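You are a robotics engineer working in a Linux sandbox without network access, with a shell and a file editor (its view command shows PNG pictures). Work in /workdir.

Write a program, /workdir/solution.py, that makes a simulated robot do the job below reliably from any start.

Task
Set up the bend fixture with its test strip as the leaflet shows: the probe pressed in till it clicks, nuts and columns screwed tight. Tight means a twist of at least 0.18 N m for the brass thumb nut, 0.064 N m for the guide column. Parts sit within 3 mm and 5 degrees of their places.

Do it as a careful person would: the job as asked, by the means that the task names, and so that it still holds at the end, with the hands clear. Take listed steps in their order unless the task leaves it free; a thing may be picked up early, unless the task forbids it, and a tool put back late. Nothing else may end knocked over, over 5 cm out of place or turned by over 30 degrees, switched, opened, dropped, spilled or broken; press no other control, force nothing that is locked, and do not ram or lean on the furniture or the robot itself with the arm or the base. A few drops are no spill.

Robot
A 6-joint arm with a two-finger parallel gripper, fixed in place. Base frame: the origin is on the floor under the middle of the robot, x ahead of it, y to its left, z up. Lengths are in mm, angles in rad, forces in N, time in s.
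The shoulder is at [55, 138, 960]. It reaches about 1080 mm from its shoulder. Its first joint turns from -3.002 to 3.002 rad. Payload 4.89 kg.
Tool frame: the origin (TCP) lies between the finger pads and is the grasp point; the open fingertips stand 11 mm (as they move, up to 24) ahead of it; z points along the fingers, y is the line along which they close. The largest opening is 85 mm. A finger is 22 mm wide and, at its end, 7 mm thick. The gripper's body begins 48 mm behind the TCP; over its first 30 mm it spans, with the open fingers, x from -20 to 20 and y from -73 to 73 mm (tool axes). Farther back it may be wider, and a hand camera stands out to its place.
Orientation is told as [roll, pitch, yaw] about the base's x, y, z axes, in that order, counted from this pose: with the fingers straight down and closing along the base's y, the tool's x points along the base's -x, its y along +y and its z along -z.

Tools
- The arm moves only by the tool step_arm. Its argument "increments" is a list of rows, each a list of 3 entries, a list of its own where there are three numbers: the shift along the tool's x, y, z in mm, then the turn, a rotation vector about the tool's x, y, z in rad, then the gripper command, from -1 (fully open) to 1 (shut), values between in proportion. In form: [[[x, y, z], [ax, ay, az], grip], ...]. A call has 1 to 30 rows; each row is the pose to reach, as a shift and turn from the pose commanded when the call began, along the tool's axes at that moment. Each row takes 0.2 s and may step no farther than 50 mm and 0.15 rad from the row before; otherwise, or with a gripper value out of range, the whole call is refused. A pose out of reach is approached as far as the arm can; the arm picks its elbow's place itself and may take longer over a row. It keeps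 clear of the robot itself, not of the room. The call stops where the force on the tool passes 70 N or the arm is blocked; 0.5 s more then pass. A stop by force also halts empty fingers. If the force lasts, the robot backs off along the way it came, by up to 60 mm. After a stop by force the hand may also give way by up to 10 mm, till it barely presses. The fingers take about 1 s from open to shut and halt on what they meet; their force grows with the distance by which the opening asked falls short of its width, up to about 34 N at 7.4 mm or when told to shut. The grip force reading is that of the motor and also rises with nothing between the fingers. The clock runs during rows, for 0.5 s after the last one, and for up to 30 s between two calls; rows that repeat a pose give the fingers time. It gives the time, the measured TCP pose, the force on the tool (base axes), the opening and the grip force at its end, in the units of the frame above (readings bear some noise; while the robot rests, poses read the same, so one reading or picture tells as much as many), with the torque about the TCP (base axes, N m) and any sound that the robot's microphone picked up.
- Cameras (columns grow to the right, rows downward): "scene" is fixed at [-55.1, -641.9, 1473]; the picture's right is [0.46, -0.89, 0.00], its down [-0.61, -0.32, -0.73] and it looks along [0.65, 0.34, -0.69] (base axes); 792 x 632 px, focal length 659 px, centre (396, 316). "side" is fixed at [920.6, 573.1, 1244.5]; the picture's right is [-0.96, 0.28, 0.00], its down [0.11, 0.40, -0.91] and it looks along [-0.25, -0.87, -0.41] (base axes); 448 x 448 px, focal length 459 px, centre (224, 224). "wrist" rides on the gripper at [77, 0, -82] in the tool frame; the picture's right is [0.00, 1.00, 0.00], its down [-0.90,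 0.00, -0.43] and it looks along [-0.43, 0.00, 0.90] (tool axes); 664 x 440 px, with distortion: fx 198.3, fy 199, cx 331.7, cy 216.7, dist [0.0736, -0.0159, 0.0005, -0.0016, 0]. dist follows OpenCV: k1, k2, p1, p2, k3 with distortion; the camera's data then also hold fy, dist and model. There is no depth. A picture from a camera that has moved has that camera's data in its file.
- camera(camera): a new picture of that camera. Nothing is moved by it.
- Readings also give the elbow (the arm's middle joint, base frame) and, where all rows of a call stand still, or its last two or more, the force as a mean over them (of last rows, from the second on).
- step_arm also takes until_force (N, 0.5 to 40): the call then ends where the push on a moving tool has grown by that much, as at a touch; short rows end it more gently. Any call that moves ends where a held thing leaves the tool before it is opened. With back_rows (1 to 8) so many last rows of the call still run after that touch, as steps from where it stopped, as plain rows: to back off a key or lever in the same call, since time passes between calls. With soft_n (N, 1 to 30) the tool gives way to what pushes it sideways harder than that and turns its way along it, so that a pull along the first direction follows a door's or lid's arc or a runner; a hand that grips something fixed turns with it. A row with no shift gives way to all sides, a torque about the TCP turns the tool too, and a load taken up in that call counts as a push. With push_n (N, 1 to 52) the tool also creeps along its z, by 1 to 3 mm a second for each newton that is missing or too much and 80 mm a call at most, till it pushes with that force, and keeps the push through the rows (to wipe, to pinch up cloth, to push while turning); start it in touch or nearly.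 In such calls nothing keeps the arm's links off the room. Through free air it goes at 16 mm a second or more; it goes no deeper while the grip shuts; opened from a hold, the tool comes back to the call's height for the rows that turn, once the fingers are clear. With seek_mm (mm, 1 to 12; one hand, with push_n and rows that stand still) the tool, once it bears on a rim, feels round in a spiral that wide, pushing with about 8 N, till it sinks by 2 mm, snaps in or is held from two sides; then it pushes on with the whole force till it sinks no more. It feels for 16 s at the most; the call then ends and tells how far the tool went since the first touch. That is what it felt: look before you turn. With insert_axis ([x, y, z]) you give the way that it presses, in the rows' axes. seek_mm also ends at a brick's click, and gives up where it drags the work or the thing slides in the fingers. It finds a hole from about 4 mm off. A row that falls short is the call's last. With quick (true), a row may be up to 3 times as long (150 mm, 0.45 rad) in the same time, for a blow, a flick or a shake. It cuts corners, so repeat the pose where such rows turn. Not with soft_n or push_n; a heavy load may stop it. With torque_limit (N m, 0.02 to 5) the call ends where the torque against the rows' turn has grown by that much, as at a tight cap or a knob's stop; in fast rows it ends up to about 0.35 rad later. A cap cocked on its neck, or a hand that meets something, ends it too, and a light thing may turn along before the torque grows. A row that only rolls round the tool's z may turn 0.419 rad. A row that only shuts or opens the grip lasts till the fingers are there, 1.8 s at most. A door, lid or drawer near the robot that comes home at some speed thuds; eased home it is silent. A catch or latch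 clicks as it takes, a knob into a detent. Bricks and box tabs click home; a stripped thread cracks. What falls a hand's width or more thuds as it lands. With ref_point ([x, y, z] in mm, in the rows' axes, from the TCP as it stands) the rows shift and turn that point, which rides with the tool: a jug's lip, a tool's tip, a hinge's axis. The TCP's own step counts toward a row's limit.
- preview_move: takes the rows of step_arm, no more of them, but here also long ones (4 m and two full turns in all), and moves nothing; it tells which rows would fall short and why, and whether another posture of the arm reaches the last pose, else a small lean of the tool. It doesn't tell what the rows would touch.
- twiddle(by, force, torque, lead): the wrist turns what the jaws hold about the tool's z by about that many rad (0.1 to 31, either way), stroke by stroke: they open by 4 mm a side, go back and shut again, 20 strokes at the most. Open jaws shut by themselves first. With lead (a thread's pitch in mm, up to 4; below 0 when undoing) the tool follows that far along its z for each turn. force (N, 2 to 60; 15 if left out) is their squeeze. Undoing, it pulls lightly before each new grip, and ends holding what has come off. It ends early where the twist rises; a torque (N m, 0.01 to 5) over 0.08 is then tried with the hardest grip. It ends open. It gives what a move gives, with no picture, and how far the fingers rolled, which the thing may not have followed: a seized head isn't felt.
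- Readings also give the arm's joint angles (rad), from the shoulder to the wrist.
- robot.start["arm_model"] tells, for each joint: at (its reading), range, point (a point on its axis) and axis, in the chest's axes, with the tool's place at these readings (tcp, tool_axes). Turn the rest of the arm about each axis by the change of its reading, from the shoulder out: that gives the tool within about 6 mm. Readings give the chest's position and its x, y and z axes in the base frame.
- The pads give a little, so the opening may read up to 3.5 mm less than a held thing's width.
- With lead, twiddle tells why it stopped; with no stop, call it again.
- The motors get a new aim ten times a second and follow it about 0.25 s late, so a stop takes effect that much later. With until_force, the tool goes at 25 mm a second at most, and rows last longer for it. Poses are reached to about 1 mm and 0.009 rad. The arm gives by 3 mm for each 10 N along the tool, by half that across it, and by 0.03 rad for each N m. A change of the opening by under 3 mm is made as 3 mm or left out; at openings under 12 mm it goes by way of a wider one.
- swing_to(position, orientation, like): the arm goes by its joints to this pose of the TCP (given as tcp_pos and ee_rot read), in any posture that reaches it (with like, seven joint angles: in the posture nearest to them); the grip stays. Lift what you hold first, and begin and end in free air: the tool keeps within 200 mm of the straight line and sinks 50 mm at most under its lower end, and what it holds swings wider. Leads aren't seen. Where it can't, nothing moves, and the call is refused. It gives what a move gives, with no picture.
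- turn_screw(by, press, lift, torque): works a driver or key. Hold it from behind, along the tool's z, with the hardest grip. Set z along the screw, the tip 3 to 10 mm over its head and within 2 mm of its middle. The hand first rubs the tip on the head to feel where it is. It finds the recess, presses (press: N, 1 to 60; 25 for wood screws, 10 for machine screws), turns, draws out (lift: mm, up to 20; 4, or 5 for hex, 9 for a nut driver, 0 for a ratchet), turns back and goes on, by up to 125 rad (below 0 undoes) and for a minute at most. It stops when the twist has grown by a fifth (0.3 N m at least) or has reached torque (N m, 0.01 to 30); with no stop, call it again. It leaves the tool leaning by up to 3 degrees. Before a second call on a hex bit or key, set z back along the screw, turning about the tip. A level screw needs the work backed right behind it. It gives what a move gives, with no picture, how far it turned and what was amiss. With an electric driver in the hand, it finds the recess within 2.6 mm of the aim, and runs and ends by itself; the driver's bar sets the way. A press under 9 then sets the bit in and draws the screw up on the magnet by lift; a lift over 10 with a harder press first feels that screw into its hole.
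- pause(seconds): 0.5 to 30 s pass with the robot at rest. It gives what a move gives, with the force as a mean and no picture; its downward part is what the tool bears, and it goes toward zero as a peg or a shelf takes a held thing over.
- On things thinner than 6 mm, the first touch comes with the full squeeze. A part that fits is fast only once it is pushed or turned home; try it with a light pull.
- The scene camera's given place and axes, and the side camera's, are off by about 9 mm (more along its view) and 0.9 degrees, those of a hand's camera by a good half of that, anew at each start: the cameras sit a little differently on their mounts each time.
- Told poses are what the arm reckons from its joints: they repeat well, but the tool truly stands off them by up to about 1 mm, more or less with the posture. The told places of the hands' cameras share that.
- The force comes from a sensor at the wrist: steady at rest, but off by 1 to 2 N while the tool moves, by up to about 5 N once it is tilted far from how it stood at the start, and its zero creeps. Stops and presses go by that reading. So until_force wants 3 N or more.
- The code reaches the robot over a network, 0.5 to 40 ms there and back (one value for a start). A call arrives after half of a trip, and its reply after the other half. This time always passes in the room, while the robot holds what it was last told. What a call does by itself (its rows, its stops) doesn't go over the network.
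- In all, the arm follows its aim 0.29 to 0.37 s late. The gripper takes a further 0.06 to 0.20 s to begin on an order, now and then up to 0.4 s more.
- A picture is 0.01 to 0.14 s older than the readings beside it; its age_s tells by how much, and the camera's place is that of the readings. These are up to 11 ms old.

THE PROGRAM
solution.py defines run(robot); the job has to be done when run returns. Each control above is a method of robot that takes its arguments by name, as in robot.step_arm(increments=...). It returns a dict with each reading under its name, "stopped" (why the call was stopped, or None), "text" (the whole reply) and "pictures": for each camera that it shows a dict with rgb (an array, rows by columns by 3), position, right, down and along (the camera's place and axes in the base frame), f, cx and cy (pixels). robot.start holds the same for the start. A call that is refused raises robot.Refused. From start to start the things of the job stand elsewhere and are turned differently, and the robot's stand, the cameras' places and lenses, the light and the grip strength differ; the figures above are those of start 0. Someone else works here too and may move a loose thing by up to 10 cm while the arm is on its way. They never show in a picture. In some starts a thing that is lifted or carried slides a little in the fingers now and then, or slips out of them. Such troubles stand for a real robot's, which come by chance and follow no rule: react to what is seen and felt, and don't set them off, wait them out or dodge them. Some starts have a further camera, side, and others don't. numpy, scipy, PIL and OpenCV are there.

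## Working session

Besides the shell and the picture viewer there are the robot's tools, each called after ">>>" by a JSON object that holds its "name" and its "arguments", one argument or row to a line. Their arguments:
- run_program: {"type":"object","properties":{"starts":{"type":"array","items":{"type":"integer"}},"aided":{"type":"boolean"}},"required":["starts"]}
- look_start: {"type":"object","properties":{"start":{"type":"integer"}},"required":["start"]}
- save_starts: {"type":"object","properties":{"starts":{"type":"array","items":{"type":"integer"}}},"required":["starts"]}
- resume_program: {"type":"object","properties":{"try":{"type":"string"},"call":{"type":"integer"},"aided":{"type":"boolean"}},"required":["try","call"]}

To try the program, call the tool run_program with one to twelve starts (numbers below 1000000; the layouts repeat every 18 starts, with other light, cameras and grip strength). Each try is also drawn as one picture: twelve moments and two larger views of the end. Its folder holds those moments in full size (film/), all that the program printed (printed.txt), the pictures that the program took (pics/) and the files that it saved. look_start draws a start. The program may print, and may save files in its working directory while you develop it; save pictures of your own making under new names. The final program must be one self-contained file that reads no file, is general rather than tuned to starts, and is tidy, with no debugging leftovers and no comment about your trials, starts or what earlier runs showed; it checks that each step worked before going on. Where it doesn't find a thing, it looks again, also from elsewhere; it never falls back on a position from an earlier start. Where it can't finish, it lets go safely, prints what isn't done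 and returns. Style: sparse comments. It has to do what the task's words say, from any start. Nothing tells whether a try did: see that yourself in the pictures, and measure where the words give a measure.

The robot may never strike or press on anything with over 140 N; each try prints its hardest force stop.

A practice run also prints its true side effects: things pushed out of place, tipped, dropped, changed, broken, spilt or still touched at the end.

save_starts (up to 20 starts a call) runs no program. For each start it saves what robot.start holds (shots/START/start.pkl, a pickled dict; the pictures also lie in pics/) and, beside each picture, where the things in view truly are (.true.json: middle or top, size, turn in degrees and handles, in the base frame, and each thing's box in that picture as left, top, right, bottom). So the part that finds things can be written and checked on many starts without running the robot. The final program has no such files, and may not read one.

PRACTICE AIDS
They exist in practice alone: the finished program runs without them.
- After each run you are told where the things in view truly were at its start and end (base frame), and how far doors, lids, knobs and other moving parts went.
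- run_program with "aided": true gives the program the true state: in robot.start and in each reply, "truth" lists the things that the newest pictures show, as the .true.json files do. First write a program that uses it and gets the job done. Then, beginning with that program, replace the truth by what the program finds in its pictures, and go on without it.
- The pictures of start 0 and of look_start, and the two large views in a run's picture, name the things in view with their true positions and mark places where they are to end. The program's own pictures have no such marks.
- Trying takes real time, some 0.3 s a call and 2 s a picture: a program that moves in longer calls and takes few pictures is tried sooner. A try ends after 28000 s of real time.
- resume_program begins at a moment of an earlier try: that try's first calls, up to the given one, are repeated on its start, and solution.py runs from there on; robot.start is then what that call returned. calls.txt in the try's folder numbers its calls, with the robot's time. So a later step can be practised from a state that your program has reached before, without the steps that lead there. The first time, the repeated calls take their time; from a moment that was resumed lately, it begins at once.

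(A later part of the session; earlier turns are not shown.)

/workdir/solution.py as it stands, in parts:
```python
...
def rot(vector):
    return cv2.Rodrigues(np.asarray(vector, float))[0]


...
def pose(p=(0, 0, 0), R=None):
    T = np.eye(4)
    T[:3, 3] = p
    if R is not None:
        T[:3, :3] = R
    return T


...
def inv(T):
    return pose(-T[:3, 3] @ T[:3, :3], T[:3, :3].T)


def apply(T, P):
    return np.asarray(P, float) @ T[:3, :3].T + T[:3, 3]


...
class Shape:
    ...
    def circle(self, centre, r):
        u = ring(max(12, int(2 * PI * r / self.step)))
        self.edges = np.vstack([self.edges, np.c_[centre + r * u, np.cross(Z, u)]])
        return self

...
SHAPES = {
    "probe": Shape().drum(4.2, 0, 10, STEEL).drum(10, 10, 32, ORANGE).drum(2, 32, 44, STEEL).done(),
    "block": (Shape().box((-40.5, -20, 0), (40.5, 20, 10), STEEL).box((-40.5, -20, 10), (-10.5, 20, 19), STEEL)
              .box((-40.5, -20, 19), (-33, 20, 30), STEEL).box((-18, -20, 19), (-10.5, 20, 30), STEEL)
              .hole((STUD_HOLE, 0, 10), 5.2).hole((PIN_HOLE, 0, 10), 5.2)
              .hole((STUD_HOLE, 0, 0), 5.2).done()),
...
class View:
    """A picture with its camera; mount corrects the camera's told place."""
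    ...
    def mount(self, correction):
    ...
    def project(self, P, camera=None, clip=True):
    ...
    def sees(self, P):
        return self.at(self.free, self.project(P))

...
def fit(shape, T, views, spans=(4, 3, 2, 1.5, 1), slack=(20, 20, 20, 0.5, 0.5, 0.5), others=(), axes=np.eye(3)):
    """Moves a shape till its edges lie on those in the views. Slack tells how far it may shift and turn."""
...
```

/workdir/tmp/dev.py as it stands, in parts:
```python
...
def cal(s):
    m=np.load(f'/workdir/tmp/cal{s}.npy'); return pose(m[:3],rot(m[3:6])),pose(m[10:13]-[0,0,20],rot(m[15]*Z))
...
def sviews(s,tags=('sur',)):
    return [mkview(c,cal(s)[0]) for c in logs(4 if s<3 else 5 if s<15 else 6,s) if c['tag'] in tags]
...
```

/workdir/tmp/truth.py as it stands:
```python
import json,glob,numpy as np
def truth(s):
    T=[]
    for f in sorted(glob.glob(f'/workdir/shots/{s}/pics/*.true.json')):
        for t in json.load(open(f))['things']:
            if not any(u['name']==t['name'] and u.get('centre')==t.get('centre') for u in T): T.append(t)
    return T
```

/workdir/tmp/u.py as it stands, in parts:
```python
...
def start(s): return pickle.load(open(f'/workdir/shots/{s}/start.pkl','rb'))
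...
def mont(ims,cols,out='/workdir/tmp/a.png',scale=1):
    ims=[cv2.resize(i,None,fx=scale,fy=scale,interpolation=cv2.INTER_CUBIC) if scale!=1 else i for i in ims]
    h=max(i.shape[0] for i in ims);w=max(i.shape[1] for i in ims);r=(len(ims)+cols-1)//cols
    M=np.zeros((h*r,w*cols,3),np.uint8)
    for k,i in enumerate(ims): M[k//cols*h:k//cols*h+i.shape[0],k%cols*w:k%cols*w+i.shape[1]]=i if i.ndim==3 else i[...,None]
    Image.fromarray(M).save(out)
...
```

View /workdir/tmp/a.png

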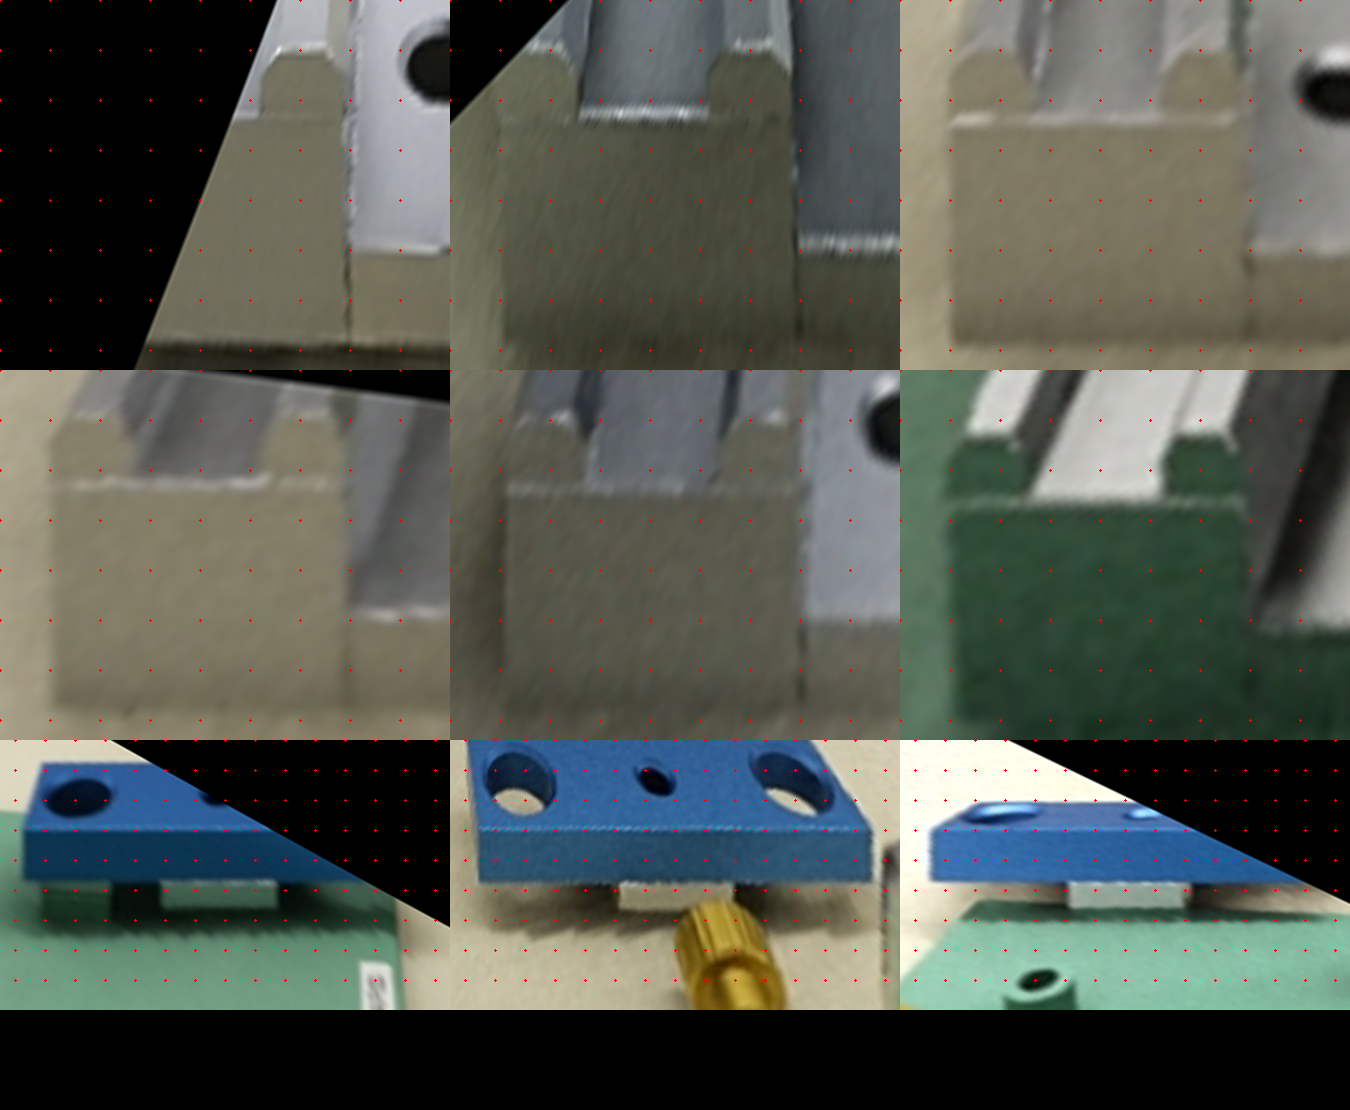

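```bash
cd /workdir && tail -32 runs/005_start3/solution.py; cat tmp/c2.py | head -30; cat > tmp/t4.py <<'E'
from dev import *
ims=[]
for s in (6,10,12,9):
    m,bed=cal(s); V=sviews(s,('first','cal'))+[View(start(s)['pictures']['scene']),View(start(s)['pictures']['wrist'],m,85)]
    sc=V[-2]; B=fit(SHAPES['bed'],bed,[sc],spans=(14,10,6,4,3,2,1),slack=(50,50,50,.002,.002,.1),axes=bed[:3,:3]); sc.mount(inv(sc.told)@bed@inv(B)@sc.told)
    P=bed@pose((0,175,0),rot(np.radians(62)*X))
    gx,gy=np.meshgrid(np.arange(-280,280,1.2),np.arange(380,-40,-1.2));W=apply(P,np.stack([gx,gy,0*gx],-1))
    for v in sorted(V,key=lambda v:-v.sees(W).mean())[:3]:
        im=cv2.remap(v.rgb,v.project(W).astype(np.float32),None,cv2.INTER_CUBIC).clip(0,255).astype(np.uint8)
        for x in range(-250,251,50):
            for y in range(0,351,50): cv2.circle(im,(int((x+280)/1.2),int((380-y)/1.2)),1,(255,0,0),-1)
        ims.append(im)
mont(ims,3)
E
cd tmp && python3 t4.py
```

```text
        c['read']={k:v for k,v in s.last.items() if k!='pictures'}; c['read2']={k:v for k,v in r.items() if k!='pictures'}; c['cmd']=(s.p.copy(),s.R.copy())
        s.log.append(c); return c
    def save(s): pickle.dump(s.log,open('log.pkl','wb'))
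def W(w): return 1-2*w/85
def down(yaw,tilt=0): return Rz(yaw)@R0@rv([0,tilt,0])
def yaw_of(R): return np.arctan2(-R[0,1],R[1,1])
def goyaw(A,p,yaw,tilt=0,**kw):
    q=A.last['joint angles']; y0=yaw_of(A.R); y0+=2*np.pi*np.round((q[0]-q[6]-y0)/2/np.pi)
    p=np.array(p,float)
    if abs(yaw-y0)>2.5: A.go((A.p+p)/2,down((yaw+y0)/2))
    return A.go(p,down(yaw,tilt),**kw)
CAM=np.array([77,0,-82.])
def run(robot):
    A=Arm(robot)
    T=robot.start['truth']
    b=[t for t in T if 'bed' in t['name']][0]
    B=Rz(np.radians(b['yaw'])); o=np.array(b['centre'][:2]+[740.])
    y0=-np.pi/4
    goyaw(A,o+[0,0,230]-down(y0)[:,0]*20,y0,hold=1); A.pic('first')
    for k,tx,ty in ((0,0,0),(-1.57,0,0),(-2.6,0,0),(-1.57,0,.4),(0,.45,0),(0,-.45,0),(1.57,0,-.4),(1.57,0,0),(2.6,0,0)):
        R=down(y0+k)@rv([tx,ty,0])
        if abs(yaw_of(R)-yaw_of(A.R))>2.8: A.go(None,down(y0+k/2))
        A.go(o+[0,0,18]-R@[10,0,85],R,hold=1); A.pic('cal')
    for w in (50,20,85):
        A.go(g=W(w)); A.pic(f'g{w}')
    for x in (0,-220,-440):
        goyaw(A,o+B@[x,-80,175],y0,hold=1); A.pic('sur')
    for x in (-440,-220,0,220,440):
        goyaw(A,o+B@[x,150,175],y0,hold=1); A.pic('sur')
    for x in (440,220):
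        goyaw(A,o+B@[x,-80,175],y0,hold=1); A.pic('sur')
    A.save()
from cal import *
np.set_printoptions(suppress=True,linewidth=200)
for s in range(3):
    L=logs(4,s)
    for c in L: c['cx']-=.5;c['cy']-=.5
    V=[c for c in L if c['tag'] in('cal','first')]
    b=[t for t in L[0]['read2']['truth'] if 'bed' in t['name']][0]
    print(b['centre'])
    calib(V,b['centre'][:2],[18,19,20],2.2)
    calib(V,b['centre'][:2],[6,7,8,13,14,16,17,18,19,20],2.2)
    print(set(t['name'] for c in L for t in c['read2']['truth']),[t for c in L for t in c['read2']['truth'] if 'column' in t['name']][:1])
mont([c['rgb'] for c in logs(4,1) if c['tag']=='sur'][:9],3)
```

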